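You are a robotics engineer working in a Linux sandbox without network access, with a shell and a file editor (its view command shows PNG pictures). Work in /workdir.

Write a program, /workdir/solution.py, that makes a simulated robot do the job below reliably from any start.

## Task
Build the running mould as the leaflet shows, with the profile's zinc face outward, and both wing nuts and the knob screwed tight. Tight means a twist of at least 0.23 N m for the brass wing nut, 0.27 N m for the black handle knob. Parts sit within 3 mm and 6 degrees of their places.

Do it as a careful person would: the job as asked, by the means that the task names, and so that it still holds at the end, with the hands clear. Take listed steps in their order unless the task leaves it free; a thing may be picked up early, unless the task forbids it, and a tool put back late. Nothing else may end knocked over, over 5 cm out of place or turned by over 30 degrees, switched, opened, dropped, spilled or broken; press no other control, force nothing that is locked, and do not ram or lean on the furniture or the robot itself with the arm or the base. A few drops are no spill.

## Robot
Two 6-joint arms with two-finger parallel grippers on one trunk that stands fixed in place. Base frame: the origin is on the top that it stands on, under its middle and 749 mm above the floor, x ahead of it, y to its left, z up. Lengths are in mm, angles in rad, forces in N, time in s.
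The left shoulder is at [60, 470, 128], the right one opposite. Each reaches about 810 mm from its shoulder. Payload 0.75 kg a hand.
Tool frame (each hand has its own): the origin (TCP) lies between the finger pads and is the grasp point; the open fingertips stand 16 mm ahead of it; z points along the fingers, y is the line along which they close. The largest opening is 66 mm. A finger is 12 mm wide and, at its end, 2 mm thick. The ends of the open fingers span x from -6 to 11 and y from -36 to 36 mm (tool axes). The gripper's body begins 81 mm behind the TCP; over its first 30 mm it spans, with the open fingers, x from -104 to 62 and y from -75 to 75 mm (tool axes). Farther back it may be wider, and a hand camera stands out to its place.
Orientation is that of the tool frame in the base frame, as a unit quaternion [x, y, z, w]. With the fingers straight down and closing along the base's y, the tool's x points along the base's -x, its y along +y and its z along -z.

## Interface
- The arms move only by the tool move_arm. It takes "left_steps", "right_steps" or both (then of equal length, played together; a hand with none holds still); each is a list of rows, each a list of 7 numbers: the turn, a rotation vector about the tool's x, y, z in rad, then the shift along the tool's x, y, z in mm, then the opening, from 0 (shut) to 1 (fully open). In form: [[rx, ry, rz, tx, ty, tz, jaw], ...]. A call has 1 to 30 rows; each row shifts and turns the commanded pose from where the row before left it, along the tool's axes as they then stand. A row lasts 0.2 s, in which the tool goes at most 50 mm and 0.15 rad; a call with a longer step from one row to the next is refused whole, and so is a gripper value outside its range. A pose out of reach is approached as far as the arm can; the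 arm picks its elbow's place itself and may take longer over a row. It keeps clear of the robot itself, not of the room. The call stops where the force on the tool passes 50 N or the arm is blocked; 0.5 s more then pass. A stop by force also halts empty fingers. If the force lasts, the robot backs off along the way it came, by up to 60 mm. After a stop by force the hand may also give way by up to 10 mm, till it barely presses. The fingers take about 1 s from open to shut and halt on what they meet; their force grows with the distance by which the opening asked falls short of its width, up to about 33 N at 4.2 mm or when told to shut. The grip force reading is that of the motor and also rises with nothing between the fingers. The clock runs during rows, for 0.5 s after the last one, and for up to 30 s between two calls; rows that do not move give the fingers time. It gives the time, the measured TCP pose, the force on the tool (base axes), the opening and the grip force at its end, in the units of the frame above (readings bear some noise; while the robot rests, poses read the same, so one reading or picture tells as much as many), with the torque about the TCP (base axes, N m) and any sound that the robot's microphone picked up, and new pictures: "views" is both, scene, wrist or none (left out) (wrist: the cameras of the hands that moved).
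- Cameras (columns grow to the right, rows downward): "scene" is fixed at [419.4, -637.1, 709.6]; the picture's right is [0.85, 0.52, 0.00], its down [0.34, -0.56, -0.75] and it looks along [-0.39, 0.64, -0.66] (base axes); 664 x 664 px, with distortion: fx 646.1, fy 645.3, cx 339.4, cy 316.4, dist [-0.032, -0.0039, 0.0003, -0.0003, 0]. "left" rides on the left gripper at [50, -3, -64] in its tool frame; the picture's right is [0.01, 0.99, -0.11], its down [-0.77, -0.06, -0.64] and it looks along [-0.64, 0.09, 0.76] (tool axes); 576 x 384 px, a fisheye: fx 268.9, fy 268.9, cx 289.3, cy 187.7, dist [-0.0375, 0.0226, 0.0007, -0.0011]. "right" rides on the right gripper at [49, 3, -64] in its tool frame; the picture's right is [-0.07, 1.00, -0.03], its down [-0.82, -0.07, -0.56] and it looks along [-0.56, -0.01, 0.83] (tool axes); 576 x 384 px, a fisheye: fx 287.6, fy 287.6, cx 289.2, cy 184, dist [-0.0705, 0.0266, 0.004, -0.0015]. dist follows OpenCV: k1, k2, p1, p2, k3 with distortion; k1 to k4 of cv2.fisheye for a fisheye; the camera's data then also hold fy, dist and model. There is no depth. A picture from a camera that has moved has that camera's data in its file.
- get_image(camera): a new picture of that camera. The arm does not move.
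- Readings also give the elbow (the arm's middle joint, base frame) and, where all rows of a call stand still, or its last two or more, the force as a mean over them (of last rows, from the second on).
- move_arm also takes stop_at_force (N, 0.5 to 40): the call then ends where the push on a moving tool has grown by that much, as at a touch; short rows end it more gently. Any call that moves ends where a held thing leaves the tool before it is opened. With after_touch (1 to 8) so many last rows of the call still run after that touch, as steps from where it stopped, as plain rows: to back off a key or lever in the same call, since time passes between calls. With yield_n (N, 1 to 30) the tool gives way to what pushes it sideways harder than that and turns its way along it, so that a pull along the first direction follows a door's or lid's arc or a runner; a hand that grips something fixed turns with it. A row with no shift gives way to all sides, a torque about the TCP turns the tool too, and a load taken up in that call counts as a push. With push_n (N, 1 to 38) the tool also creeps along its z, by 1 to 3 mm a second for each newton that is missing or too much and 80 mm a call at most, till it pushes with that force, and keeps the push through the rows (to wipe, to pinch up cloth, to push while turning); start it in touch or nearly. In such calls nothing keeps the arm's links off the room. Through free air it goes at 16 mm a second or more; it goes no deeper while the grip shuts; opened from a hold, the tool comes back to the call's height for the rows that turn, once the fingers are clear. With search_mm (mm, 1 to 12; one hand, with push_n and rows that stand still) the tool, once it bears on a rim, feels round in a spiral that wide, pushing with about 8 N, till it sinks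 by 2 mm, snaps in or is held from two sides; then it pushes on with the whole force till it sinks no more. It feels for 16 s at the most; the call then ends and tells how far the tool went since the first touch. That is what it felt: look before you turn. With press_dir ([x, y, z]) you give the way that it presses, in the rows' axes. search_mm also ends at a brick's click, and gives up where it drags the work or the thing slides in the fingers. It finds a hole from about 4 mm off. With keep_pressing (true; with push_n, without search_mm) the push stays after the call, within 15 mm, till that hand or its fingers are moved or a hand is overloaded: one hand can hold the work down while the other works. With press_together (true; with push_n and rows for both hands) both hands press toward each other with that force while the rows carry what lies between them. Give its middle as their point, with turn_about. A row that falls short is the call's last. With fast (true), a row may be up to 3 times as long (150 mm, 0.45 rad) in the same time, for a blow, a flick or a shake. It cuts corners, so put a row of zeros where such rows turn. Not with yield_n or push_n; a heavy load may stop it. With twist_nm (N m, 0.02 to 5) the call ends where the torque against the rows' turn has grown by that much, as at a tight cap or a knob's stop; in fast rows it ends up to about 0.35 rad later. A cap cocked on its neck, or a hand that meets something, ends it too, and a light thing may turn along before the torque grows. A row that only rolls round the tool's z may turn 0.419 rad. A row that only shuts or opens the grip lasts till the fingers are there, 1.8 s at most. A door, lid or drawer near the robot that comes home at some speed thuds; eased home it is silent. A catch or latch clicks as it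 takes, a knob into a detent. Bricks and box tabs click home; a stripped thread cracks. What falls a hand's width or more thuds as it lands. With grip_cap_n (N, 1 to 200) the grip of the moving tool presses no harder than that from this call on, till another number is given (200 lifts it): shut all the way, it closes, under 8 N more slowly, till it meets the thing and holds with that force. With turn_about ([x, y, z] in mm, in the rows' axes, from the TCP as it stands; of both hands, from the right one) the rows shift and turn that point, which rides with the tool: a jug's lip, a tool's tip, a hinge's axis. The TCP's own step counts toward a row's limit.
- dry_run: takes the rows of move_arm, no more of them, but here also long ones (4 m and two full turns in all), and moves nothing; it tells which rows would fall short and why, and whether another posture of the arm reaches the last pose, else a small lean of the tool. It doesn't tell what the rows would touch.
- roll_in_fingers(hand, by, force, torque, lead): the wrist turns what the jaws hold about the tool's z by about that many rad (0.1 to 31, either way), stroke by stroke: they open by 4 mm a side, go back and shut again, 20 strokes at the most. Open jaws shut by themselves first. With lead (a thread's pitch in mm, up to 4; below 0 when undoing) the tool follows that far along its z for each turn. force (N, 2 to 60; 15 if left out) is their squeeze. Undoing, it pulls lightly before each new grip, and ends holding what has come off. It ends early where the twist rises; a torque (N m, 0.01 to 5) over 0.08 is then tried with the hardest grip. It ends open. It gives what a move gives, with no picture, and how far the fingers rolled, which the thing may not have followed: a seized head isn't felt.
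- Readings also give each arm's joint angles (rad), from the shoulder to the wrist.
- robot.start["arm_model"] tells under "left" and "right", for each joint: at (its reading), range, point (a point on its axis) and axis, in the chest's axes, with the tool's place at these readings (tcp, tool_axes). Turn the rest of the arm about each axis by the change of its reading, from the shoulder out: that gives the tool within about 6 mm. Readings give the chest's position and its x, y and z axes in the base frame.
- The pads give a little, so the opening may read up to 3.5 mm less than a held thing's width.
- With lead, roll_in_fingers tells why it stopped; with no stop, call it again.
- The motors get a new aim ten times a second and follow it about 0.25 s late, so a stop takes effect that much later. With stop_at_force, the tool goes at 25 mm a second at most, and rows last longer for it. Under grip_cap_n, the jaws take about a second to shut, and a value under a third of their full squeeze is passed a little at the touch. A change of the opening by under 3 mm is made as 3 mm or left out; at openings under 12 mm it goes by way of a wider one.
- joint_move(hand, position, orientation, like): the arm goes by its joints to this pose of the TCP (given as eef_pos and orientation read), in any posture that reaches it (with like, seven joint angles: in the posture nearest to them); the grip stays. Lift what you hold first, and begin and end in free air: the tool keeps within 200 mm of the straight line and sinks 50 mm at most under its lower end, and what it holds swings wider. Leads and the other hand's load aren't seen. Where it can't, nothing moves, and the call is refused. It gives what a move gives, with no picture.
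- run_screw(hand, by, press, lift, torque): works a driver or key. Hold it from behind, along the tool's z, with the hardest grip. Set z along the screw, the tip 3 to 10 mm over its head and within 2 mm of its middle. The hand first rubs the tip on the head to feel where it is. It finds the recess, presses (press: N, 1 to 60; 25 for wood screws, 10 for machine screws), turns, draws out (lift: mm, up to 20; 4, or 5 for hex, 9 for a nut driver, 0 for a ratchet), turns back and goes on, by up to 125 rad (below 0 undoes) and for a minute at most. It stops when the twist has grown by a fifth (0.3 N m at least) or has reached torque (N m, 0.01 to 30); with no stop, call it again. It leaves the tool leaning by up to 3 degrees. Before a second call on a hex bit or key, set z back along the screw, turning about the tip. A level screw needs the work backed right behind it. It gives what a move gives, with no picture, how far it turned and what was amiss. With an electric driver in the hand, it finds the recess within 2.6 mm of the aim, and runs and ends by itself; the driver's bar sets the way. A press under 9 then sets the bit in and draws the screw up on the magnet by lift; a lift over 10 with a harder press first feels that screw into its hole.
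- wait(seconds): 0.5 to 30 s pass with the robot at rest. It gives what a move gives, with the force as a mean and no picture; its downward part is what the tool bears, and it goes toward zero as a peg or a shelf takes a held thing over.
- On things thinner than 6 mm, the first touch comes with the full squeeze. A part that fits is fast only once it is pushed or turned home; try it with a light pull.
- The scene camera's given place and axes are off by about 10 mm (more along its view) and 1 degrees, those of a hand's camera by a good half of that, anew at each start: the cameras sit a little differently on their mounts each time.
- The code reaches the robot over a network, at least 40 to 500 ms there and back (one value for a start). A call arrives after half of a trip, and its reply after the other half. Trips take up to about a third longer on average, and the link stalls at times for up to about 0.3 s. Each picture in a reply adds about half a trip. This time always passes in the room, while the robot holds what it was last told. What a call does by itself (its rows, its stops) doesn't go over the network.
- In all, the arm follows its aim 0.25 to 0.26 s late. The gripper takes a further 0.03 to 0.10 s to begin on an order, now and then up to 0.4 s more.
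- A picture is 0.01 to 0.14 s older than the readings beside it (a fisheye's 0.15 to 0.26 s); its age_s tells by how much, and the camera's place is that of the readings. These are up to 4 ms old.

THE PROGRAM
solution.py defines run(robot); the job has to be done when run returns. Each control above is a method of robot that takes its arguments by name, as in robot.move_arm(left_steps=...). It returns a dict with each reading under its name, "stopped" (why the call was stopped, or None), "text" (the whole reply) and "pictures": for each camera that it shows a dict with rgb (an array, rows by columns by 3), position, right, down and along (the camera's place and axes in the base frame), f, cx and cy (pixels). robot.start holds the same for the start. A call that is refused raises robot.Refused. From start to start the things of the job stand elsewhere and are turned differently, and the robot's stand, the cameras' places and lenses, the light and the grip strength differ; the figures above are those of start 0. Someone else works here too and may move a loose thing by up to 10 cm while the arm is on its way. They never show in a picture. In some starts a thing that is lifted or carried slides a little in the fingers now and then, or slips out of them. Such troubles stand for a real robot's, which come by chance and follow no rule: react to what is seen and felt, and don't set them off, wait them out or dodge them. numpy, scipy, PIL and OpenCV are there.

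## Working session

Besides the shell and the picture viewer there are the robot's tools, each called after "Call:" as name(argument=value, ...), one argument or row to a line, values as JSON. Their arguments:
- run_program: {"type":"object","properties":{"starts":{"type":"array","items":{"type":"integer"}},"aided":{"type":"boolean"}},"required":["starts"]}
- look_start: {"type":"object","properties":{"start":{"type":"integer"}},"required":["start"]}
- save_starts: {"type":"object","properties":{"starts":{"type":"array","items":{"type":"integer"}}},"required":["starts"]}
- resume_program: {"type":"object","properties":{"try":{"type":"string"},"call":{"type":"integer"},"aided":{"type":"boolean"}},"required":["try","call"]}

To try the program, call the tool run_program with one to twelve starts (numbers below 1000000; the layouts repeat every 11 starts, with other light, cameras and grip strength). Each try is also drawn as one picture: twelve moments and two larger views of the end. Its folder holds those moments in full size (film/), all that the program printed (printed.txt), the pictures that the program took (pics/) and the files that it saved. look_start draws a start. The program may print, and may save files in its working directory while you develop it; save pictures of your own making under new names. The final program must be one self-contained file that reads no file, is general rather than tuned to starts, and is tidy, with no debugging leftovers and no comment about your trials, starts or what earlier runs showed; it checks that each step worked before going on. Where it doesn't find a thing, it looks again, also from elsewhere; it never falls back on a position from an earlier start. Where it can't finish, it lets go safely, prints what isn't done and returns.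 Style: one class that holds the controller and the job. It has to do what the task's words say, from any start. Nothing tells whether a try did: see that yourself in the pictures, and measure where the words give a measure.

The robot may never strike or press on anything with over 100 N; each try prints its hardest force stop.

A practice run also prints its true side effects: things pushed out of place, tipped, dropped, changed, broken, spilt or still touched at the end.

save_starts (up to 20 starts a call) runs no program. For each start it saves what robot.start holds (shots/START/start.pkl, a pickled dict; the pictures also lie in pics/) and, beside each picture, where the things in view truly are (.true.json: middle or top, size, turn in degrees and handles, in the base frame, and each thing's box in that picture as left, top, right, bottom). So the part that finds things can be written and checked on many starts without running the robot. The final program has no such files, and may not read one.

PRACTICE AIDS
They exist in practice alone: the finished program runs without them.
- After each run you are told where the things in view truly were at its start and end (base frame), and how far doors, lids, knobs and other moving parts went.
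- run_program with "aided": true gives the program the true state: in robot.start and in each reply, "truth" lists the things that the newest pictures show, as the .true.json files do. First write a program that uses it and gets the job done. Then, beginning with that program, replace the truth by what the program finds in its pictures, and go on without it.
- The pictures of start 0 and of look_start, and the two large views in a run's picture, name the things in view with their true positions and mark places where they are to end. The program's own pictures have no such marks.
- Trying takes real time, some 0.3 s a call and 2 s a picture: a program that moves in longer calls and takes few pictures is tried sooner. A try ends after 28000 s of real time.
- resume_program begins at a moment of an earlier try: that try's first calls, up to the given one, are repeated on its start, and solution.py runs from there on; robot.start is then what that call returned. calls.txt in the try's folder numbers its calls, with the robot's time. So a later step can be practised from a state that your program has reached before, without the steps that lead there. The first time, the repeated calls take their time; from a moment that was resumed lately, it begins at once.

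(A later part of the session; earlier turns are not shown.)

```bash
cd /workdir && ls -la . src dev runs && cat src/*.py
```

```text
.:
total 40
drwxr-xr-x  8 agent agent 4096 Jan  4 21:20 .
drwxr-xr-x 22 root  root  4096 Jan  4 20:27 ..
drwxr-xr-x  3 agent agent 4096 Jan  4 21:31 dev
drwxr-xr-x  2 agent agent 4096 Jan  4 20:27 pics
drwxr-xr-x  7 agent agent 4096 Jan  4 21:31 runs
drwxr-xr-x 22 agent agent 4096 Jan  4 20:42 shots
-rw-r--r--  1 agent agent  575 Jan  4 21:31 solution.py
drwxr-xr-x  2 agent agent 4096 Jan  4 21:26 src
drwxr-xr-x  3 agent agent 4096 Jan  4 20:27 start0

dev:
total 253432
drwxr-xr-x 3 agent agent      4096 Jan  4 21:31 .
drwxr-xr-x 8 agent agent      4096 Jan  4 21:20 ..
-rw-r--r-- 1 agent agent      1799 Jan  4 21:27 B_004_start10.pkl
-rw-r--r-- 1 agent agent      1799 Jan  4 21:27 B_004_start2.pkl
-rw-r--r-- 1 agent agent     16875 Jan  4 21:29 J_004_start10.pkl
-rw-r--r-- 1 agent agent     17035 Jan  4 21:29 J_004_start2.pkl
drwxr-xr-x 2 agent agent      4096 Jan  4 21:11 __pycache__
-rw-r--r-- 1 agent agent   1017481 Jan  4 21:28 a.png
-rw-r--r-- 1 agent agent   1471992 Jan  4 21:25 b.png
-rw-r--r-- 1 agent agent      4550 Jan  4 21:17 ba.py
-rw-r--r-- 1 agent agent     22738 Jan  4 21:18 ba_004_start10.pkl
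-rw-r--r-- 1 agent agent     22976 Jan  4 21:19 ba_004_start2.pkl
-rw-r--r-- 1 agent agent   2421173 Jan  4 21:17 c.png
-rw-r--r-- 1 agent agent 123334080 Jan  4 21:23 c_004_start10.pkl
-rw-r--r-- 1 agent agent 124198199 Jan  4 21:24 c_004_start2.pkl
-rw-r--r-- 1 agent agent      1365 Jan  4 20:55 common.py
-rw-r--r-- 1 agent agent      1026 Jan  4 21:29 ctl.py
-rw-r--r-- 1 agent agent       430 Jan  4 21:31 ctl2.py
-rw-r--r-- 1 agent agent       879 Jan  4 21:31 ctl3.py
-rw-r--r-- 1 agent agent      2656 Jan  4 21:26 dims.py
-rw-r--r-- 1 agent agent      3536 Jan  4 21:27 dims2.py
-rw-r--r-- 1 agent agent      2448 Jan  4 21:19 kin.py
-rw-r--r-- 1 agent agent      1122 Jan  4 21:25 ortho.py
-rw-r--r-- 1 agent agent      6521 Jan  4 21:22 pba.py
-rw-r--r-- 1 agent agent     16542 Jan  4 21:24 pba_004_start10.pkl
-rw-r--r-- 1 agent agent     16702 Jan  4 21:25 pba_004_start2.pkl
-rw-r--r-- 1 agent agent      5429 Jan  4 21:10 rob.py
-rw-r--r-- 1 agent agent   2387352 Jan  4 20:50 sc0.png
-rw-r--r-- 1 agent agent   2239622 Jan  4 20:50 sc1.png
-rw-r--r-- 1 agent agent   2215938 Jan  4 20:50 sc2.png
-rw-r--r-- 1 agent agent       252 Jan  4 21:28 sub.py

runs:
total 28
drwxr-xr-x 7 agent agent 4096 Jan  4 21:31 .
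drwxr-xr-x 8 agent agent 4096 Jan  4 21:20 ..
drwxr-xr-x 3 agent agent 4096 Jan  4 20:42 002_start1
drwxr-xr-x 4 agent agent 4096 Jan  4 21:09 003_start10
drwxr-xr-x 4 agent agent 4096 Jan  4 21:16 004_start10
drwxr-xr-x 4 agent agent 4096 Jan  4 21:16 004_start2
drwxr-xr-x 4 agent agent 4096 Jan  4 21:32 005_start2

src:
total 36
drwxr-xr-x 2 agent agent 4096 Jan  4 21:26 .
drwxr-xr-x 8 agent agent 4096 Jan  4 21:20 ..
-rw-r--r-- 1 agent agent  543 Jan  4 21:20 00_head.py
-rw-r--r-- 1 agent agent 4679 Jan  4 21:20 01_geom.py
-rw-r--r-- 1 agent agent 6094 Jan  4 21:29 02_shapes.py
-rw-r--r-- 1 agent agent 4668 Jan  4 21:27 03_edges.py
"""Builds the plasterer's running mould.

The hand cameras first calibrate both arms on the grain of the bench. Every part is then found
and followed by fitting the edges of its shape to the pictures, on the bench and in the fingers.
Lengths are in mm, angles in rad, and poses are 4 x 4 matrices in the base frame.
"""
from itertools import product
from types import SimpleNamespace as Record

import cv2
import numpy as np
from numpy.linalg import inv, norm
from scipy.spatial import ConvexHull
from scipy.spatial.transform import Rotation

# ---------------------------------------------------------------- poses


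def rot(axis, angle):
    """Rotation matrix about axis 0, 1 or 2."""
    c, s = np.cos(angle), np.sin(angle)
    i, j = (axis + 1) % 3, (axis + 2) % 3
    R = np.eye(3)
    R[i, i], R[i, j], R[j, i], R[j, j] = c, -s, s, c
    return R


def rigid(R, p):
    T = np.eye(4)
    T[:3, :3], T[:3, 3] = R, p
    return T


def at(x=0.0, y=0.0, z=0.0, yaw=0.0):
    return rigid(rot(2, yaw), (x, y, z))


def carry(T, points):
    return np.asarray(points, float) @ T[:3, :3].T + T[:3, 3]


def nudge(T, step):
    """T shifted by step[:3] and turned about its own origin by step[3:]."""
    return rigid(Rotation.from_rotvec(step[3:]).as_matrix() @ T[:3, :3], T[:3, 3] + step[:3])


def differ(A, B):
    """The step that nudges B to A."""
    return np.r_[A[:3, 3] - B[:3, 3], Rotation.from_matrix(A[:3, :3] @ B[:3, :3].T).as_rotvec()]


def unit(v):
    return v / (norm(v, axis=-1, keepdims=True) + 1e-12)


def yaw_of(T):
    return np.arctan2(T[1, 0], T[0, 0])


def wrap(angle):
    return (angle + np.pi) % (2 * np.pi) - np.pi


# ---------------------------------------------------------------- cameras


def project(lens, points):
    """Pixels of points that are given in the camera's frame."""
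    x, y, z = points[..., 0], points[..., 1], points[..., 2]
    k = [float(c) for c in lens["dist"]]
    if lens["model"] == "fisheye":
        r = np.hypot(x, y) + 1e-6
        t = np.arctan2(r, z)
        s = t * t
        gain = t * (1 + s * (k[0] + s * (k[1] + s * (k[2] + s * k[3])))) / r
        gain = np.where(t < 1.35, gain, 9 / r)
    else:
        z = np.maximum(z, 1e-3)
        s = np.minimum((x * x + y * y) / (z * z), 1.0)
        gain = (1 + s * (k[0] + s * (k[1] + s * k[4]))) / z
    return np.stack([lens["cx"] + lens["f"] * gain * x, lens["cy"] + lens["fy"] * gain * y], -1)


def sample(image, pixels):
    """Bilinear samples at a two-dimensional array of pixels; zero outside the picture."""
    return cv2.remap(image, pixels.astype(np.float32), None, cv2.INTER_LINEAR)


def blur(image, sigma):
    return cv2.GaussianBlur(image, (0, 0), sigma)


# ---------------------------------------------------------------- the arms

HANDS = ("left", "right")
OTHER = {"left": "right", "right": "left"}
UPPER_ARM, FOREARM, HAND = np.array([59.55, 0.0, 300.0]), 300.0, 199.75
LOW = np.array([-3.0, -1.75, 0.3, -2.2, 0.3, -3.0])
HIGH = np.array([3.0, 1.19, 3.0, 2.2, 2.17, 3.0])
DOWN = rot(1, np.pi)


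def skeleton(shoulder, q):
    """Tool pose, a point on each joint's axis, and the axes, at the joint angles q."""
    waist = rot(2, q[0])
    elbow = shoulder + waist @ rot(1, q[1]) @ UPPER_ARM
    fore = waist @ rot(1, q[1] + q[2]) @ rot(2, q[3])
    wrist = elbow + FOREARM * fore[:, 2]
    tool = fore @ rot(1, q[4]) @ rot(2, q[5])
    points = np.array([shoulder, shoulder, elbow, wrist, wrist, wrist])
    axes = np.array([waist[:, 2], waist[:, 1], waist[:, 1], fore[:, 2], fore[:, 1], tool[:, 2]])
    return rigid(tool, wrist + HAND * tool[:, 2]), points, axes


def forward(shoulder, q):
    return skeleton(shoulder, q)[0]


def inverse(shoulder, T):
    """Elbow-up joint angles of a tool pose; the arm is stretched toward one out of reach."""
    wrist = T[:3, 3] - HAND * T[:3, 2] - shoulder
    upper, crook = norm(UPPER_ARM), np.arctan2(UPPER_ARM[0], UPPER_ARM[2])
    bend = np.arccos(np.clip((wrist @ wrist - upper**2 - FOREARM**2) / (2 * upper * FOREARM), -1, 1))
    waist = np.arctan2(wrist[1], wrist[0])
    lean = np.arctan2(norm(wrist[:2]), wrist[2])
    lean -= np.arctan2(FOREARM * np.sin(bend), upper + FOREARM * np.cos(bend))
    M = (rot(2, waist) @ rot(1, lean + bend)).T @ T[:3, :3]
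    return np.array([waist, lean - crook, bend + crook, np.arctan2(M[1, 2], M[0, 2]),
                     np.arccos(np.clip(M[2, 2], -1, 1)), np.arctan2(M[2, 1], -M[2, 0])])


def jacobian(shoulder, q, point):
    """How a point that rides on the tool shifts and turns with each joint (6 x 6)."""
    _, points, axes = skeleton(shoulder, q)
    return np.hstack([np.cross(axes, point - points), axes]).T


def weight_torque(shoulder, q, load=0.0):
    """Torque (N m) on each joint from the arm's weight and a load (kg) in the fingers."""
    T, points, axes = skeleton(shoulder, q)
    masses = ((2, 0.8, 0.4 * points[1] + 0.6 * points[2]), (3, 0.75, 0.45 * points[2] + 0.55 * points[3]),
              (6, 0.9, carry(T, (-10, 0, -120))), (6, load, T[:3, 3]))
    torque = np.zeros(6)
    for n, mass, centre in masses:
        lever = centre - points[:n]
        torque[:n] += 9.81e-3 * mass * (lever[:, 0] * axes[:n, 1] - lever[:, 1] * axes[:n, 0])
    return torque


# ---------------------------------------------------------------- shapes


def box(xs, ys, zs):
    return np.array(list(product(xs, ys, zs)), float)


def prism(outline, half):
    """An outline in x and z, drawn out along y."""
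    return np.array([(x, y, z) for x, z in outline for y in (-half, half)], float)


def turned(profile, x=0.0, y=0.0):
    """A profile of (radius, z), turned about an upright axis."""
    angles = np.arange(24) * np.pi / 12
    return np.array([(x + r * np.cos(a), y + r * np.sin(a), z) for r, z in profile for a in angles])


def stud(x, y, foot, top):
    return turned([(3, foot), (3, top - 1.5), (2, top)], x, y)


def shape(pieces, holes=(), spacing=3.0):
    """A solid made of convex pieces, with sample points along its edges and its holes' rims."""
    hulls = [ConvexHull(piece) for piece in pieces]
    planes = [np.unique(hull.equations.round(4), axis=0) for hull in hulls]
    rows = []
    for hull in hulls:
        for face, k in product(range(len(hull.simplices)), range(3)):
            other = hull.neighbors[face, k]
            one, two = hull.equations[face, :3], hull.equations[other, :3]
            if face < other and one @ two < 0.9995:
                a, b = hull.points[np.delete(hull.simplices[face], k)]
                count = max(1, round(norm(b - a) / spacing))
                rows += [(a + (b - a) * (i + 0.5) / count, unit(b - a), one, two) for i in range(count)]
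    rows = np.array(rows)
    rounded = (rows[:, 2] * rows[:, 3]).sum(1) > 0.9
    angles = (np.arange(24)[:, None, None] + 0.5) * np.pi / 12
    probes = rows[:, 0] + 0.2 * (np.cos(angles) * rows[:, 2] + np.sin(angles) * np.cross(rows[:, 1], rows[:, 2]))
    buried = np.any([(probes @ p[:, :3].T + p[:, 3] < 0).all(2) for p in planes], 0).sum(0)
    real = (buried < 24) & (rounded | (buried != 12))
    rows, rounded = list(rows[real]), list(rounded[real])
    for centre, radius, normal in holes:
        side = np.roll(normal, 1)
        for a in angles.ravel():
            spoke = np.cos(a) * side + np.sin(a) * np.cross(normal, side)
            rows.append((centre + radius * spoke, np.cross(normal, spoke), normal, normal))
            rounded.append(False)
    rows, corners = np.array(rows, float), np.vstack(pieces)
    return Record(planes=planes, points=rows[:, 0], tangents=rows[:, 1], normals=rows[:, 2:],
                  rounded=np.array(rounded), low=corners.min(0), high=corners.max(0), pieces=pieces)


def blocked(solid, points, eye, margin):
    """Which lines of sight from the points to the eye pass through the solid (all in its frame)."""
    ray = eye - points + 1e-9
    a, b = (solid.low - margin - points) / ray, (solid.high + margin - points) / ray
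    near = np.flatnonzero(np.minimum(a, b).max(1).clip(0) < np.maximum(a, b).min(1).clip(None, 1))
    hit = np.zeros(len(points), bool)
    for planes in solid.planes if len(near) else ():
        start = points[near] @ planes[:, :3].T + planes[:, 3] - margin
        rate = ray[near] @ planes[:, :3].T + 1e-12
        cross = -start / rate
        hit[near] |= np.where(rate < 0, cross, 0).max(1).clip(0) < np.where(rate > 0, cross, 1).min(1).clip(None, 1)
    return hit


TOP, LAP, BRACE = 85.0, 45.0, 12.0    # top of slipper and stock, floor of their joint, a brace's thickness
STUD_X, STUD_Y, HOLES = 165.0, 88.0, 93.5
UP = np.array([0.0, 0.0, 1.0])


def slipper_shape():
    half = prism([(9.7, LAP), (110, LAP), (110, TOP - 6), (104, TOP), (11.8, TOP), (9.7, TOP - 4)], 20)[:, (1, 0, 2)]
    return shape([box((-20, 20), (-110, 110), (0, LAP)), half, half * (1, -1, 1),
                  box((-18, 18), (70.5, 104), (TOP, TOP + BRACE)),
                  stud(0, -STUD_Y, TOP, 108), stud(0, STUD_Y, TOP + BRACE, 120)])


def stock_shape():
    spans = [(-42, 0, -21, 0), (-21, LAP, 21, LAP), (21, 0, 48, 0), (48, 21, 131, 59), (131, 59, 149, 59),
             (149, 59, 174, 39), (174, 39, 188, 10), (188, 10, 196, 0.1), (196, 0, 226, 0)]
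    board = [prism([(a, u), (b, v), (b, TOP), (a, TOP)], 9) for a, u, b, v in spans]
    lips = [np.vstack([box(xs, (-23, -15), (0, 75)), box(xs, (-23, -17.7), (80,))]) for xs in ((23.5, 42.5), (197, 216))]
    spacers = [box(xs, (-15, -9), (0, 80)) for xs in ((23.5, 32), (207.5, 216))]
    return shape(board + lips + spacers + [stud(STUD_X, 0, TOP, 121)], [((0, 0, TOP), 4, UP)])


def plate_shape():
    spans = [(-85.5, 0, -75, 0), (-75, 12, -20, 19), (-20, 19, -3, 25), (-3, 25, 11.5, 42), (11.5, 50, 26, 50),
             (26, 42, 44, 37), (44, 37, 59, 23), (59, 23, 70, 4), (70, 0, 85.5, 0)]
    sheet = [prism([(a, u), (b, v), (b, 80), (a, 80)], 2.5) for a, u, b, v in spans]
    return shape(sheet + [box((-68, -36), (-2.5, 2.5), (80, 107))],
                 [((-52, 2.5 * side, 97.5), 3.5, np.array([0.0, side, 0.0])) for side in (-1, 1)])


def nut_shape():
    wing = prism([(4.5, 0.5), (8, 0.5), (15.8, 9), (15.8, 19), (11, 19), (4.5, 9)], 2)
    return shape([turned([(8, 0), (8, 9)]), wing, wing * (-1, 1, 1)], [((0, 0, 9), 2.8, UP)], 1.2)


def knob_shape():
    ball = [(19 * np.sin(a), 38 + 17.2 * np.cos(a)) for a in (np.arange(12) + 0.5) * np.pi / 12]
    return shape([turned(ball), turned([(11, 0), (11, 22)])], spacing=2.0)


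def finger_shape(side):
    blade = [(x, y, 15.5) for x in (-2, 9) for y in (0, 2.5)]
    blade += [(-10.5, 0, -42), (25.5, 0, -42), (-10.5, 21, -42), (23, 21, -42)]
    knuckle = blade[4:] + [(-13, 0, -75), (31, 0, -55), (-13, 32, -75), (24, 32, -46), (27, 32, -62), (-13, 32, -46)]
    return shape([np.array(piece, float) * (1, side, 1) for piece in (blade, knuckle)])


SHAPES = {
    "slipper": slipper_shape(),
    "stock": stock_shape(),
    "plate": plate_shape(),
    "pin": shape([turned([(2.2, 0), (3.85, 4), (3.85, 58)]), turned([(8.85, 58), (8.85, 73.7)])], spacing=2.0),
    "brace": shape([box((-107.5, 107.5), (-13, 13), (0, BRACE))], [((x, 0, BRACE), 3.75, UP) for x in (-HOLES, HOLES)]),
    "nut": nut_shape(),
    "knob": knob_shape(),
    "block": shape([box((-115, 115), (-22, 22), (0, 24))]),
}
FINGERS = {side: finger_shape(side) for side in (-1, 1)}


# ---------------------------------------------------------------- edges in pictures


def outline(view, solid, pose, scale, screens):
    """The solid's edge points that a view shows: their places, pixels and normals in the picture.

    screens lists (solid, pose, scale, margin) of all that may hide them."""
    eye = view.T[:3, 3]
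    facing = (solid.normals * (carry(inv(pose), eye) / scale - solid.points)[:, None]).sum(2) > 0
    index = np.flatnonzero(np.where(solid.rounded, facing[:, 0] != facing[:, 1], facing.any(1)))
    to_camera = inv(view.T) @ pose
    pixels = project(view.lens, carry(to_camera, scale * solid.points[index]))
    along = project(view.lens, carry(to_camera, scale * solid.points[index] + 0.1 * solid.tangents[index])) - pixels
    points = carry(pose, scale * solid.points[index])
    length = 10 * norm(along, axis=1) * norm(points - eye, axis=1) / view.lens["f"]
    seen = (sample(view.mask, pixels[None])[0] > 0) & (length > 0.25)
    for screen, place, size, margin in [(solid, pose, scale, -0.05), *screens]:
        back = inv(place)
        seen[seen] = ~blocked(screen, carry(back, points[seen]) / size, carry(back, eye) / size, margin)
    return Record(index=index[seen], points=points[seen], pixels=pixels[seen],
                  across=unit(along[seen])[:, ::-1] * (1, -1), length=length[seen].clip(0, 1))


def edge_profile(view, pixels, across, offsets):
    """Strength of the colour step across each edge point, at offsets along its normal."""
    spots = pixels[:, None] + offsets[None, :, None] * across[:, None]
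    along = (across[:, ::-1] * (1, -1))[:, None]
    step = 0
    for shift in (-1.5, 0, 1.5):
        step += sum(sample(view.slope[k], spots + shift * along) * across[:, k, None, None] for k in (0, 1))
    return norm(step, axis=2) / 3


def nearest_edges(view, pixels, across, reach):
    """Offset (pixels) of the likeliest edge within reach of each point, and how distinct it is (0 to 1)."""
    offsets = np.arange(-np.ceil(reach) - 0.5, np.ceil(reach) + 0.6, 0.5)
    profile = edge_profile(view, pixels, across, offsets)
    left, middle, right = profile[:, :-2], profile[:, 1:-1], profile[:, 2:]
    distinct = middle**2 / (middle**2 + view.grain**2) * ((middle > left) & (middle >= right))
    best = (distinct * middle**0.3 * np.exp(-(offsets[1:-1] / reach)**2)).argmax(1)
    left, middle, right, distinct = (a[np.arange(len(best)), best] for a in (left, middle, right, distinct))
    peak = 0.25 * (right - left) / np.maximum(2 * middle - left - right, 1e-9)
    return offsets[best + 1] + peak.clip(-0.25, 0.25), distinct


def pixel_rates(view, edges):
    """Pixels by which each edge point moves along its normal for a shift of 1 mm along x, y and z."""
    local = carry(inv(view.T), edges.points)
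    return np.stack([((project(view.lens, local + 0.1 * axis) - edges.pixels) * edges.across).sum(1) * 10
                     for axis in view.T[:3, :3]], 1)


def prepare(view):
    """Adds the colour slopes of its picture to a view, and the slope that mere grain gives."""
    tone = blur(view.lens["rgb"].astype(np.float32), 0.8)
    light = blur(tone.mean(2), 12)[..., None] + 20
    view.slope = [cv2.Scharr(tone, -1, 1 - k, k) / (32 * light) for k in (0, 1)]
    strength = norm(np.dstack(view.slope), axis=2)[view.mask > 0]
    view.grain = 1.5 * np.median(strength) + 0.004
    view.slope = [slope * (cv2.dilate(view.mask, np.ones((3, 3))) > 0)[..., None] for slope in view.slope]


def finger_poses(tool, gap):
    return [(solid, tool @ at(y=side * gap / 2)) for side, solid in FINGERS.items()]


def open_field(lens, mount=None, gap=0.0):
    """Mask of the pixels that show neither the dark rim of the lens nor the hand's own fingers."""
    rgb = lens["rgb"]
    mask = np.ones(rgb.shape[:2], np.uint8)
    if mount is not None:
        rows, columns = np.indices(mask.shape)
        radius = np.hypot(columns - lens["cx"], rows - lens["cy"]).astype(int)
        lit = np.bincount(radius.ravel(), blur(rgb, 1).max(2).ravel() > 16) / np.bincount(radius.ravel()).clip(1)
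        mask[radius > np.flatnonzero(lit > 0.3).max() - 4] = 0
        for solid, pose in finger_poses(inv(mount), gap):
            for piece in solid.pieces:
                mix = np.linspace(0, 1, 9)[:, None, None, None]
                points = carry(pose, (mix * piece[:, None] + (1 - mix) * piece).reshape(-1, 3))
                points = points[points[:, 2] > 0.25 * norm(points, axis=1)]
                if len(points):
                    cv2.fillConvexPoly(mask, cv2.convexHull(project(lens, points).round().astype(np.int32)), 0)
    return cv2.erode(mask, np.ones((7, 7)), borderValue=0)
```

```bash
cd /workdir && cat dev/rob.py dev/pba.py dev/common.py dev/ortho.py
```

```text
import numpy as np, pickle
from scipy.spatial.transform import Rotation as Rot
np.set_printoptions(precision=2, suppress=True, linewidth=200)
def rz(a): c,s=np.cos(a),np.sin(a); return np.array([[c,-s,0],[s,c,0],[0,0,1.]])
def ry(a): c,s=np.cos(a),np.sin(a); return np.array([[c,0,s],[0,1.,0],[-s,0,c]])
def rx(a): c,s=np.cos(a),np.sin(a); return np.array([[1.,0,0],[0,c,-s],[0,s,c]])
def mk(R=np.eye(3),p=(0,0,0)):
    T=np.eye(4);T[:3,:3]=R;T[:3,3]=p;return T
inv=np.linalg.inv
SH={'left':np.array([60,470,128.]),'right':np.array([60,-470,128.])}
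SG={'left':np.array([-1,1,1,-1,1,-1.]),'right':np.ones(6)}
LO=np.array([-3.054,-1.815,.035,-3.054,-1.83,-3.054]);HI=np.array([3.054,1.2217,3.107,3.054,2.199,3.054])
def chain(h,q):
    R=rz(q[0])@ry(q[1]);E=SH[h]+R@[59.55,0,300];R=R@ry(q[2]);W=E+R[:,2]*300
    R=R@rz(q[3])@ry(q[4])@rz(q[5]);return E,W,mk(R,W+R[:,2]*199.75)
def fk(h,q): return chain(h,q)[2]
def ik(h,T):
    W=T[:3,3]-199.75*T[:3,2]-SH[h];a=np.arctan2(W[1],W[0]);r=np.hypot(W[0],W[1]);L=np.hypot(59.55,300);D=np.hypot(r,W[2]);o=np.arctan2(59.55,300)
    k=(D*D-L*L-9e4)/(600*L)
    if abs(k)>1: return None
    k=np.arccos(k);b=np.arctan2(r,W[2])-np.arctan2(300*np.sin(k),L+300*np.cos(k))-o;c=k+o
    M=(rz(a)@ry(b+c)).T@T[:3,:3]
    return np.array([a,b,c,np.arctan2(M[1,2],M[0,2]),np.arccos(np.clip(M[2,2],-1,1)),np.arctan2(M[2,1],-M[2,0])])
def pose(r,h): return mk(Rot.from_quat(r[h+'_orientation']).as_matrix(),r[h+'_eef_pos'])
def joints(r,h): return np.delete(r[h+'_joint angles'],2)*SG[h]
def camT(p):
    u,_,v=np.linalg.svd(np.array([p['right'],p['down'],p['along']]).T);return mk(u@v,p['position'])
def balls(h,q,g=66):
    E,W,T=chain(h,q);B=[[52,0,-68,20],[0,0,-110,40],[-55,0,-125,25],[-88,0,-110,34],[0,0,-160,40],[0,0,-200,48]]
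    for s in (1,-1): B+=[[2,s*(g/2+2),10,8],[2,s*(g/2+6),-10,12],[0,s*(g/2+14),-35,19],[0,s*(g/2+22),-62,25],[0,s*50,-105,30]]
    B=np.array(B,float);B[:,:3]=B[:,:3]@T[:3,:3].T+T[:3,3]
    t=np.linspace(0,1,7)[:-1,None]
    return np.vstack([B,np.c_[E+t*(W-E),np.full(6,45)],np.c_[E+t[:4]*(SH[h]-E),np.full(4,40)]])
def clear(h,q,things,g=66):
    B=balls(h,q,g);d=(B[:,2]-B[:,3]).min()
    for t in things:
        P=np.abs((B[:,:3]-t['centre'])@rz(np.radians(t['yaw'])))-np.array(t['size'])/2
        dd=np.linalg.norm(np.maximum(P,0),axis=1)
        if t['name']=='leaflet':
            L=(B[:,:3]-t['centre'])@rz(np.radians(t['yaw']));dd=np.maximum(dd,-L[:,1]*.82+L[:,2]*.57)
        d=min(d,(dd-B[:,3]).min())
    u=np.array([-.28,0,.96]);s=np.clip(B[:,:3]@u,0,900)
    d=min(d,(np.linalg.norm(B[:,:3]-s[:,None]*u,axis=1)-B[:,3]-np.where(s<130,60,45)).min())
    for S in SH.values():
        P=np.abs(B[:16,:3]-[S[0]-30,S[1],70])-[140,100,80];d=min(d,(np.linalg.norm(np.maximum(P,0),axis=1)-B[:16,3]).min())
    d=min(d,(np.linalg.norm(B[:16,None,:3]-B[None,-4:,:3],axis=2)-B[:16,3:]-40).min())
    return d
class Rob:
    def __init__(s,robot):
        s.robot=robot;s.r=robot.start;s.cmd={};s.jaw={'left':1,'right':1};s.log=[];s.views=[]
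        s.X={h:inv(pose(s.r,h))@camT(s.r['pictures'][h]) for h in SH}
    def park(s,h):
        q=np.array([0,-.3,1.7,0,1.74,0]);T=fk(h,q)
        s.r=s.robot.joint_move(hand=h,position=T[:3,3].tolist(),orientation=Rot.from_matrix(T[:3,:3]).as_quat().tolist(),like=np.insert(q*SG[h],2,0).tolist());s.cmd[h]=T
    def rows(s,h,Ts,**k):
        for i in range(0,len(Ts),30):
            rows=[]
            for T in Ts[i:i+30]:
                D=inv(s.cmd[h])@T;rows.append([*Rot.from_matrix(D[:3,:3]).as_rotvec(),*D[:3,3],s.jaw[h]]);s.cmd[h]=T
            s.r=s.robot.move_arm(**{h+'_steps':np.array(rows).tolist()},**k)
            if s.r['stopped']: print('STOP',s.r['stopped'])
        s.log.append((h,ik(h,s.cmd[h]),{k:v for k,v in s.r.items() if k not in('pictures','text')}))
    def goq(s,h,q,speed=1,**k):
        q0=ik(h,s.cmd[h]);n=1
        while True:
            Ts=[fk(h,q0+(q-q0)*t) for t in np.linspace(0,1,n+1)]
            D=[inv(a)@b for a,b in zip(Ts,Ts[1:])]
            if max(max(np.linalg.norm(d[:3,3])/35,Rot.from_matrix(d[:3,:3]).magnitude()/.14) for d in D)<speed: break
            n+=1
        s.rows(h,Ts[1:]+[Ts[-1]]*2,**k)
    def snap(s,h,tag=''):
        r=s.robot.get_image(camera=h);s.views.append(dict(h=h,tag=tag,pic=r['pictures'][h],truth=r.get('truth'),r={k:v for k,v in s.r.items() if k not in('pictures','text')},qc=ik(h,s.cmd[h]) if h in SH else None))
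        return r
    def aim(s,h,target,eye,roll,lift=.3):
        z=np.array(target,float)-eye;z/=np.linalg.norm(z);x=np.cross(z,[0,0,1.])if abs(z[2])<.999 else np.array([1.,0,0]);x/=np.linalg.norm(x)
        R=np.c_[x,np.cross(z,x),z]@rz(roll)@rx(-lift);q=ik(h,mk(R,eye)@inv(s.X[h]))
        if q is None or (q<LO+.08).any() or (q>HI-.08).any() or q[4]<.35 or abs(q[3])>1.9 or q[2]<.4: return None
        return q
    def safe(s,h,q,things):
        q0=ik(h,s.cmd[h]);ok=lambda a,b:all(clear(h,a+(b-a)*t,things)>8 for t in np.linspace(0.04,1,25))
        if ok(q0,q): s.goq(h,q);return True
        rng=np.random.default_rng(0)
        for i in range(150):
            m=(q0+q)/2+rng.normal(size=6)*.25*(1+i/75)+[0,-.3,-.1,0,0,0]
            if (m>LO+.1).all() and (m<HI-.1).all() and m[2]>.4 and m[4]>.35 and np.allclose(ik(h,fk(h,m)),m) and ok(q0,m) and ok(m,q): s.goq(h,m);s.goq(h,q);return True
        return False
    def save(s): pickle.dump(dict(log=s.log,views=s.views,start=s.robot.start),open('data.pkl','wb'))
import sys,pickle,time
exec(open('/workdir/src/00_head.py').read()+open('/workdir/src/01_geom.py').read())
np.set_printoptions(precision=2, suppress=True, linewidth=200)
import rob
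SH=rob.SH
def feats(v):
    gx,gy=np.meshgrid(np.arange(-300,520,dtype=np.float32),np.arange(-560,560,dtype=np.float32));G=np.dstack([gx,gy,0*gx])
    d=G-v.T[:3,3].astype(np.float32);uv=project(v.lens,d@v.T[:3,:3].astype(np.float32))
    o=sample(blur(np.log(v.lens['rgb'].astype(np.float32).mean(2)+8),.7),uv);o-=blur(o,10)
    calm=cv2.dilate(np.abs(o),np.ones((13,13)))<.4
    m=calm&(cv2.erode(sample(v.mask,uv),np.ones((9,9)))>0)&(v.T[2,3]>.4*norm(d,axis=2))
    k,de=cv2.SIFT_create(0,contrastThreshold=.02).detectAndCompute(np.clip(128+500*o,0,255).astype(np.uint8),m.astype(np.uint8))
    keep=sorted([i for i,x in enumerate(k) if x.size<14],key=lambda i:-k[i].response)[:700]
    v.P=np.array([(k[i].pt[0]-300,k[i].pt[1]-560,0) for i in keep]).reshape(-1,3)-[.25,.25,0];v.de=de[keep] if keep else None;v.ang=np.radians([k[i].angle for i in keep]);v.rays=unit(carry(inv(v.T),v.P))
def load(run):
    D=pickle.load(open(f'/workdir/runs/{run}/data.pkl','rb'));V=[];X={}
    for h in SH:
        Xs=[inv(rob.pose(v['r'],h))@rob.camT(v['pic']) for v in D['views'] if v['h']==h];X[h]=rigid(Rotation.from_matrix([x[:3,:3] for x in Xs]).mean().as_matrix(),np.mean([x[:3,3] for x in Xs],0))
    for v in D['views']:
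        h=v['h'];w=Record(hand=h,lens=v['pic'],T=rob.camT(v['pic']),tag=v['tag'],r=v['r'])
        b=blur(v['pic']['rgb'],1.5).astype(float);w.mask=((b[...,0]-b[...,2])>.2*b[...,0]+3).astype(np.uint8)
        if h in SH: w.q=inverse(SH[h],w.T@inv(X[h]));w.g=weight_torque(SH[h],w.q);w.fr=np.tanh(rob_tau(h,w)/[.3,1,.5,.1,.1,.05])
        feats(w);V.append(w)
    M=[];bf=cv2.BFMatcher()
    for i,a in enumerate(V):
        for j,b in enumerate(V[:i]):
            if min(len(a.P),len(b.P))<10: continue
            m=np.array([(x.queryIdx,x.trainIdx) for x,y in bf.knnMatch(a.de,b.de,2) if x.distance<.8*y.distance],int).reshape(-1,2)
            m=m[(norm(a.P[m[:,0]]-b.P[m[:,1]],axis=1)<90)&(np.abs(wrap(a.ang[m[:,0]]-b.ang[m[:,1]]))<.4)]
            if len(m)<8: continue
            H,inl=cv2.findHomography(a.P[m[:,0],:2],b.P[m[:,1],:2],cv2.RANSAC,2)
            if H is None or inl.sum()<8: continue
            m=m[inl[:,0]>0][:60];M.append((i,j,a.rays[m[:,0]],b.rays[m[:,1]]))
    return D,V,X,M
def rob_tau(h,w):
    J=jacobian(SH[h],w.q,forward(SH[h],w.q)[:3,3]);return J.T@np.r_[np.array(w.r[h+'_mean force'])/1e3,w.r[h+'_ft_torque']]
def solve(V,X,M,use,sv=(.3,.001),sub=None):
    pr=(np.array([[.015,.015,.015,.04,.04,.04],[5,5,5,.006,.006,.006],[.005]*6,[.003]*6,[.003]*6,[3,3,3,.005,.005,1e-6],[2,2,2,2,.005,.005],[.01,.01,.01,.01,.01,1e-6]])*np.where(np.isin(np.arange(8),use),1,1e-4)[:,None]).ravel()
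    K=48;n=len(V);th={h:np.zeros(K) for h in SH};z=0.;T=[rob.camT(v.lens) for v in V];N=6*n+2*K+1
    if sub is not None: M=[m for m in M if m[0] in sub and m[1] in sub]
    for c in [60,30,15,8,4,2,1,.6,.5,.5,.5,.5]:
        H=np.zeros((N,N));g=np.zeros(N);E=[];dev=[]
        def add(ix,J,e): np.add.at(H,np.ix_(ix,ix),J.T@J);np.add.at(g,ix,J.T@e)
        for i,j,a,b in M:
            out=[]
            for k,r in((i,a),(j,b)):
                t=np.arccos(r[:,2])[:,None];er=unit(r*r[:,2:]-[0,0,1]);et=np.cross(r,er);ph=unit(r[:,:2]);sn=np.sinc(t/np.pi);dx=er*ph[:,:1]-et*ph[:,1:]*sn;dy=er*ph[:,1:]+et*ph[:,:1]*sn
                L=np.stack([er*t,er*t**3,dx,dy,dy*t*ph[:,1:],0*dx],2)*(V[k].hand!='scene');r=r+L@th.get(V[k].hand,np.zeros(48))[42:]
                d=r@T[k][:3,:3].T;s=(z-T[k][2,3])/d[:,2];l=d*s[:,None];A=np.zeros((len(r),2,3));A[:,0,0]=A[:,1,1]=1;A[:,:,2]=-d[:,:2]/d[:,2:]
                out.append((T[k][:2,3]+l[:,:2],np.concatenate([A,np.cross(l[:,None],A),A@T[k][:3,:3]@L*s[:,None,None]],2),s/V[k].lens['f']/np.abs(d[:,2])**.5,T[k][2,3]-z))
            (p,Ji,si,hi),(q,Jj,sj,hj)=out;s=np.hypot(si,sj);e=p-q
            Ji[:,:,2]-=e*(si**2/s**2/hi)[:,None];Jj[:,:,2]+=e*(sj**2/s**2/hj)[:,None]
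            e=e/s[:,None];E.append(e);w=1/(1+(e**2).sum(1)/(2*c)**2)/max(.35,c/2)
            J=np.concatenate([Ji,-Jj,(Jj-Ji)[:,:,2:3]],2)*(w/s)[:,None,None];oi=6*n+K*(V[i].hand=='right')+42;oj=6*n+K*(V[j].hand=='right')+42;add(np.r_[6*i:6*i+6,oi:oi+6,6*j:6*j+6,oj:oj+6,N-1],J.reshape(-1,25),(e*w[:,None]).ravel())
        for k,v in enumerate(V):
            h=v.hand
            if h=='scene': w=1/np.array([12,12,12,.02,.02,.02]);add(np.r_[6*k:6*k+6],np.diag(w),w*differ(T[k],rob.camT(v.lens)));continue
            p=th[h].reshape(8,6);sg=np.tanh(v.g/.05);q=v.q+p[0]+p[2]*v.g+p[3]*sg+p[4]*v.fr;F=nudge(at(*SH[h]),p[5])@forward(np.zeros(3),q);_,pp,aa=skeleton(SH[h],q);u1=unit(pp[2]-pp[1]);LL=np.array([np.r_[u1,0,0,0],np.r_[aa[3],0,0,0],np.r_[aa[1],0,0,0],np.r_[np.cross(aa[1],aa[0]),0,0,0],np.r_[np.cross(u1,F[:3,3]-pp[1]),u1],np.r_[np.cross(np.cross(aa[1],aa[3]),F[:3,3]-pp[3]),np.cross(aa[1],aa[3])]]).T;F=nudge(F,LL@p[6]);C=F@nudge(X[h],p[1]);Jq=jacobian(SH[h],q,C[:3,3])
            B=np.eye(6);B[:3,3:]=np.cross(np.eye(3),C[:3,3]-SH[h]).T
            J=np.hstack([np.eye(6),-Jq,-np.kron(np.eye(2),F[:3,:3]),-Jq*v.g,-Jq*sg,-Jq*v.fr,-B,-LL,np.zeros((6,6))]);w=1/np.repeat(sv,3);o=6*n+K*(h=='right');e=differ(T[k],C);dev.append(e)
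            add(np.r_[6*k:6*k+6,o:o+K],J*w[:,None],e*w)
        for h in SH: o=6*n+K*(h=='right');add(np.r_[o:o+K],np.diag(1/pr),th[h]/pr)
        add([N-1],np.array([[.1]]),np.array([.1*z]))
        x=-np.linalg.solve(H,g);T=[nudge(t,x[6*k:6*k+6]) for k,t in enumerate(T)];z+=x[-1]
        for h in SH: o=6*n+K*(h=='right');th[h]+=x[o:o+K]
    E=np.vstack(E);dev=np.array(dev)
    print(use,'n',len(E),'px %.3f'%(np.median(np.abs(E))*1.48),'inl %.2f'%(norm(E,axis=1)<1).mean(),'z %.2f'%z,'dev',dev[:,:3].std(0),np.degrees(dev[:,3:].std(0)))
    return T,th,z,dev
if __name__=='__main__':
  import os
  for run in sys.argv[1:]:
    if not os.path.exists(f'c_{run}.pkl'): pickle.dump(load(run)[1:],open(f'c_{run}.pkl','wb'))
    V,X,M=pickle.load(open(f'c_{run}.pkl','rb'));M=M[::2]+[m for m in M[1::2] if V[m[0]].tag not in('rand','small')]
    for use in [[0,1,2,7],[0,1,2,6,7],[0,1,2,5,6,7]]:
        T,th,z,dev=solve(V,X,M,use,(.5,.002))
        for h in SH: p=th[h].reshape(8,6);print('   off',np.degrees(p[0]),'X',p[1,:3],'grav',p[2,1:5]*1e3,'B',p[5,:3],np.degrees(p[5,3:5]),'L',p[6,:4],np.degrees(p[6,4:]),'lens%',p[7,:5]*100)
        if len(use)==5: pickle.dump((T,{h:nudge(X[h],th[h][6:12]) for h in SH},z,th),open(f'pba_{run}.pkl','wb'))
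import pickle, json, numpy as np, cv2
from PIL import Image
from scipy.spatial.transform import Rotation as Rot
np.set_printoptions(precision=2, suppress=True, linewidth=180)
def start(s): return pickle.load(open(f'/workdir/shots/{s}/start.pkl','rb'))
def camT(p):
    T=np.eye(4); R=np.array([p['right'],p['down'],p['along']]).T
    u,_,v=np.linalg.svd(R); T[:3,:3]=u@v; T[:3,3]=p['position']; return T
def proj_cam(p,X):
    X=np.asarray(X,float); d=p['dist']
    if p['model']=='fisheye':
        r=np.hypot(X[...,0],X[...,1])+1e-9; th=np.arctan2(r,X[...,2]); t2=th*th
        k=th*(1+t2*(d[0]+t2*(d[1]+t2*(d[2]+t2*d[3]))))/r
        return np.stack([p['cx']+p['f']*k*X[...,0],p['cy']+p['fy']*k*X[...,1]],-1)
    x=X[...,0]/X[...,2]; y=X[...,1]/X[...,2]; r2=x*x+y*y
    k=1+r2*(d[0]+r2*(d[1]+r2*d[4]))
    return np.stack([p['cx']+p['f']*(x*k+2*d[2]*x*y+d[3]*(r2+2*x*x)),p['cy']+p['fy']*(y*k+d[2]*(r2+2*y*y)+2*d[3]*x*y)],-1)
def proj(p,X,T=None):
    T=camT(p) if T is None else T
    return proj_cam(p,(np.asarray(X,float)-T[:3,3])@T[:3,:3])
def tile(ims,n,name):
    h=max(i.shape[0] for i in ims); w=max(i.shape[1] for i in ims)
    W=np.zeros((h*((len(ims)+n-1)//n),w*n,3),np.uint8)
    for k,i in enumerate(ims):
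        if i.ndim==2: i=np.dstack([i]*3)
        W[(k//n)*h:(k//n)*h+i.shape[0],(k%n)*w:(k%n)*w+i.shape[1]]=i
    Image.fromarray(W).save(name)
from pba import *
from PIL import Image
def get(run):
    V,_,M=pickle.load(open(f'c_{run}.pkl','rb'));T,X,z,th=pickle.load(open(f'pba_{run}.pkl','rb'))
    for v,t in zip(V,T): v.T=t
    return V,X,z
def ortho(v,P,ax,val,ur,vr,k=4,step=10):
    u,w=np.meshgrid(np.arange(ur[0],ur[1],1/k),np.arange(vr[1],vr[0],-1/k));c=np.full_like(u,val)
    G=np.dstack({0:[c,u,w],1:[u,c,w],2:[u,w,c]}[ax])
    o=cv2.remap(v.lens['rgb'],project(v.lens,carry(inv(v.T)@P,G)).astype(np.float32),None,cv2.INTER_CUBIC);o=(255*np.clip(o/215.,0,1)**.7).astype(np.uint8)
    for a in range(-300,300,step):
        for b in range(-300,300,step):
            x,y=int((a-ur[0])*k),int((vr[1]-b)*k)
            if 0<=x<o.shape[1] and 0<=y<o.shape[0]: o[y:y+2,x:x+2]=(0,255,255) if a%(5*step)==0 or b%(5*step)==0 else (0,160,0)
        if a%(2*step)==0: cv2.putText(o,str(a),(int((a-ur[0])*k)-8,10),0,.35,(255,255,255));cv2.putText(o,str(a),(0,int((vr[1]-a)*k)+4),0,.35,(255,255,255))
    return o
def stack(ims,name):
    w=max(i.shape[1] for i in ims);Image.fromarray(np.vstack([np.pad(i,((0,2),(0,w-i.shape[1]),(0,0))) for i in ims])).save(name)
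```

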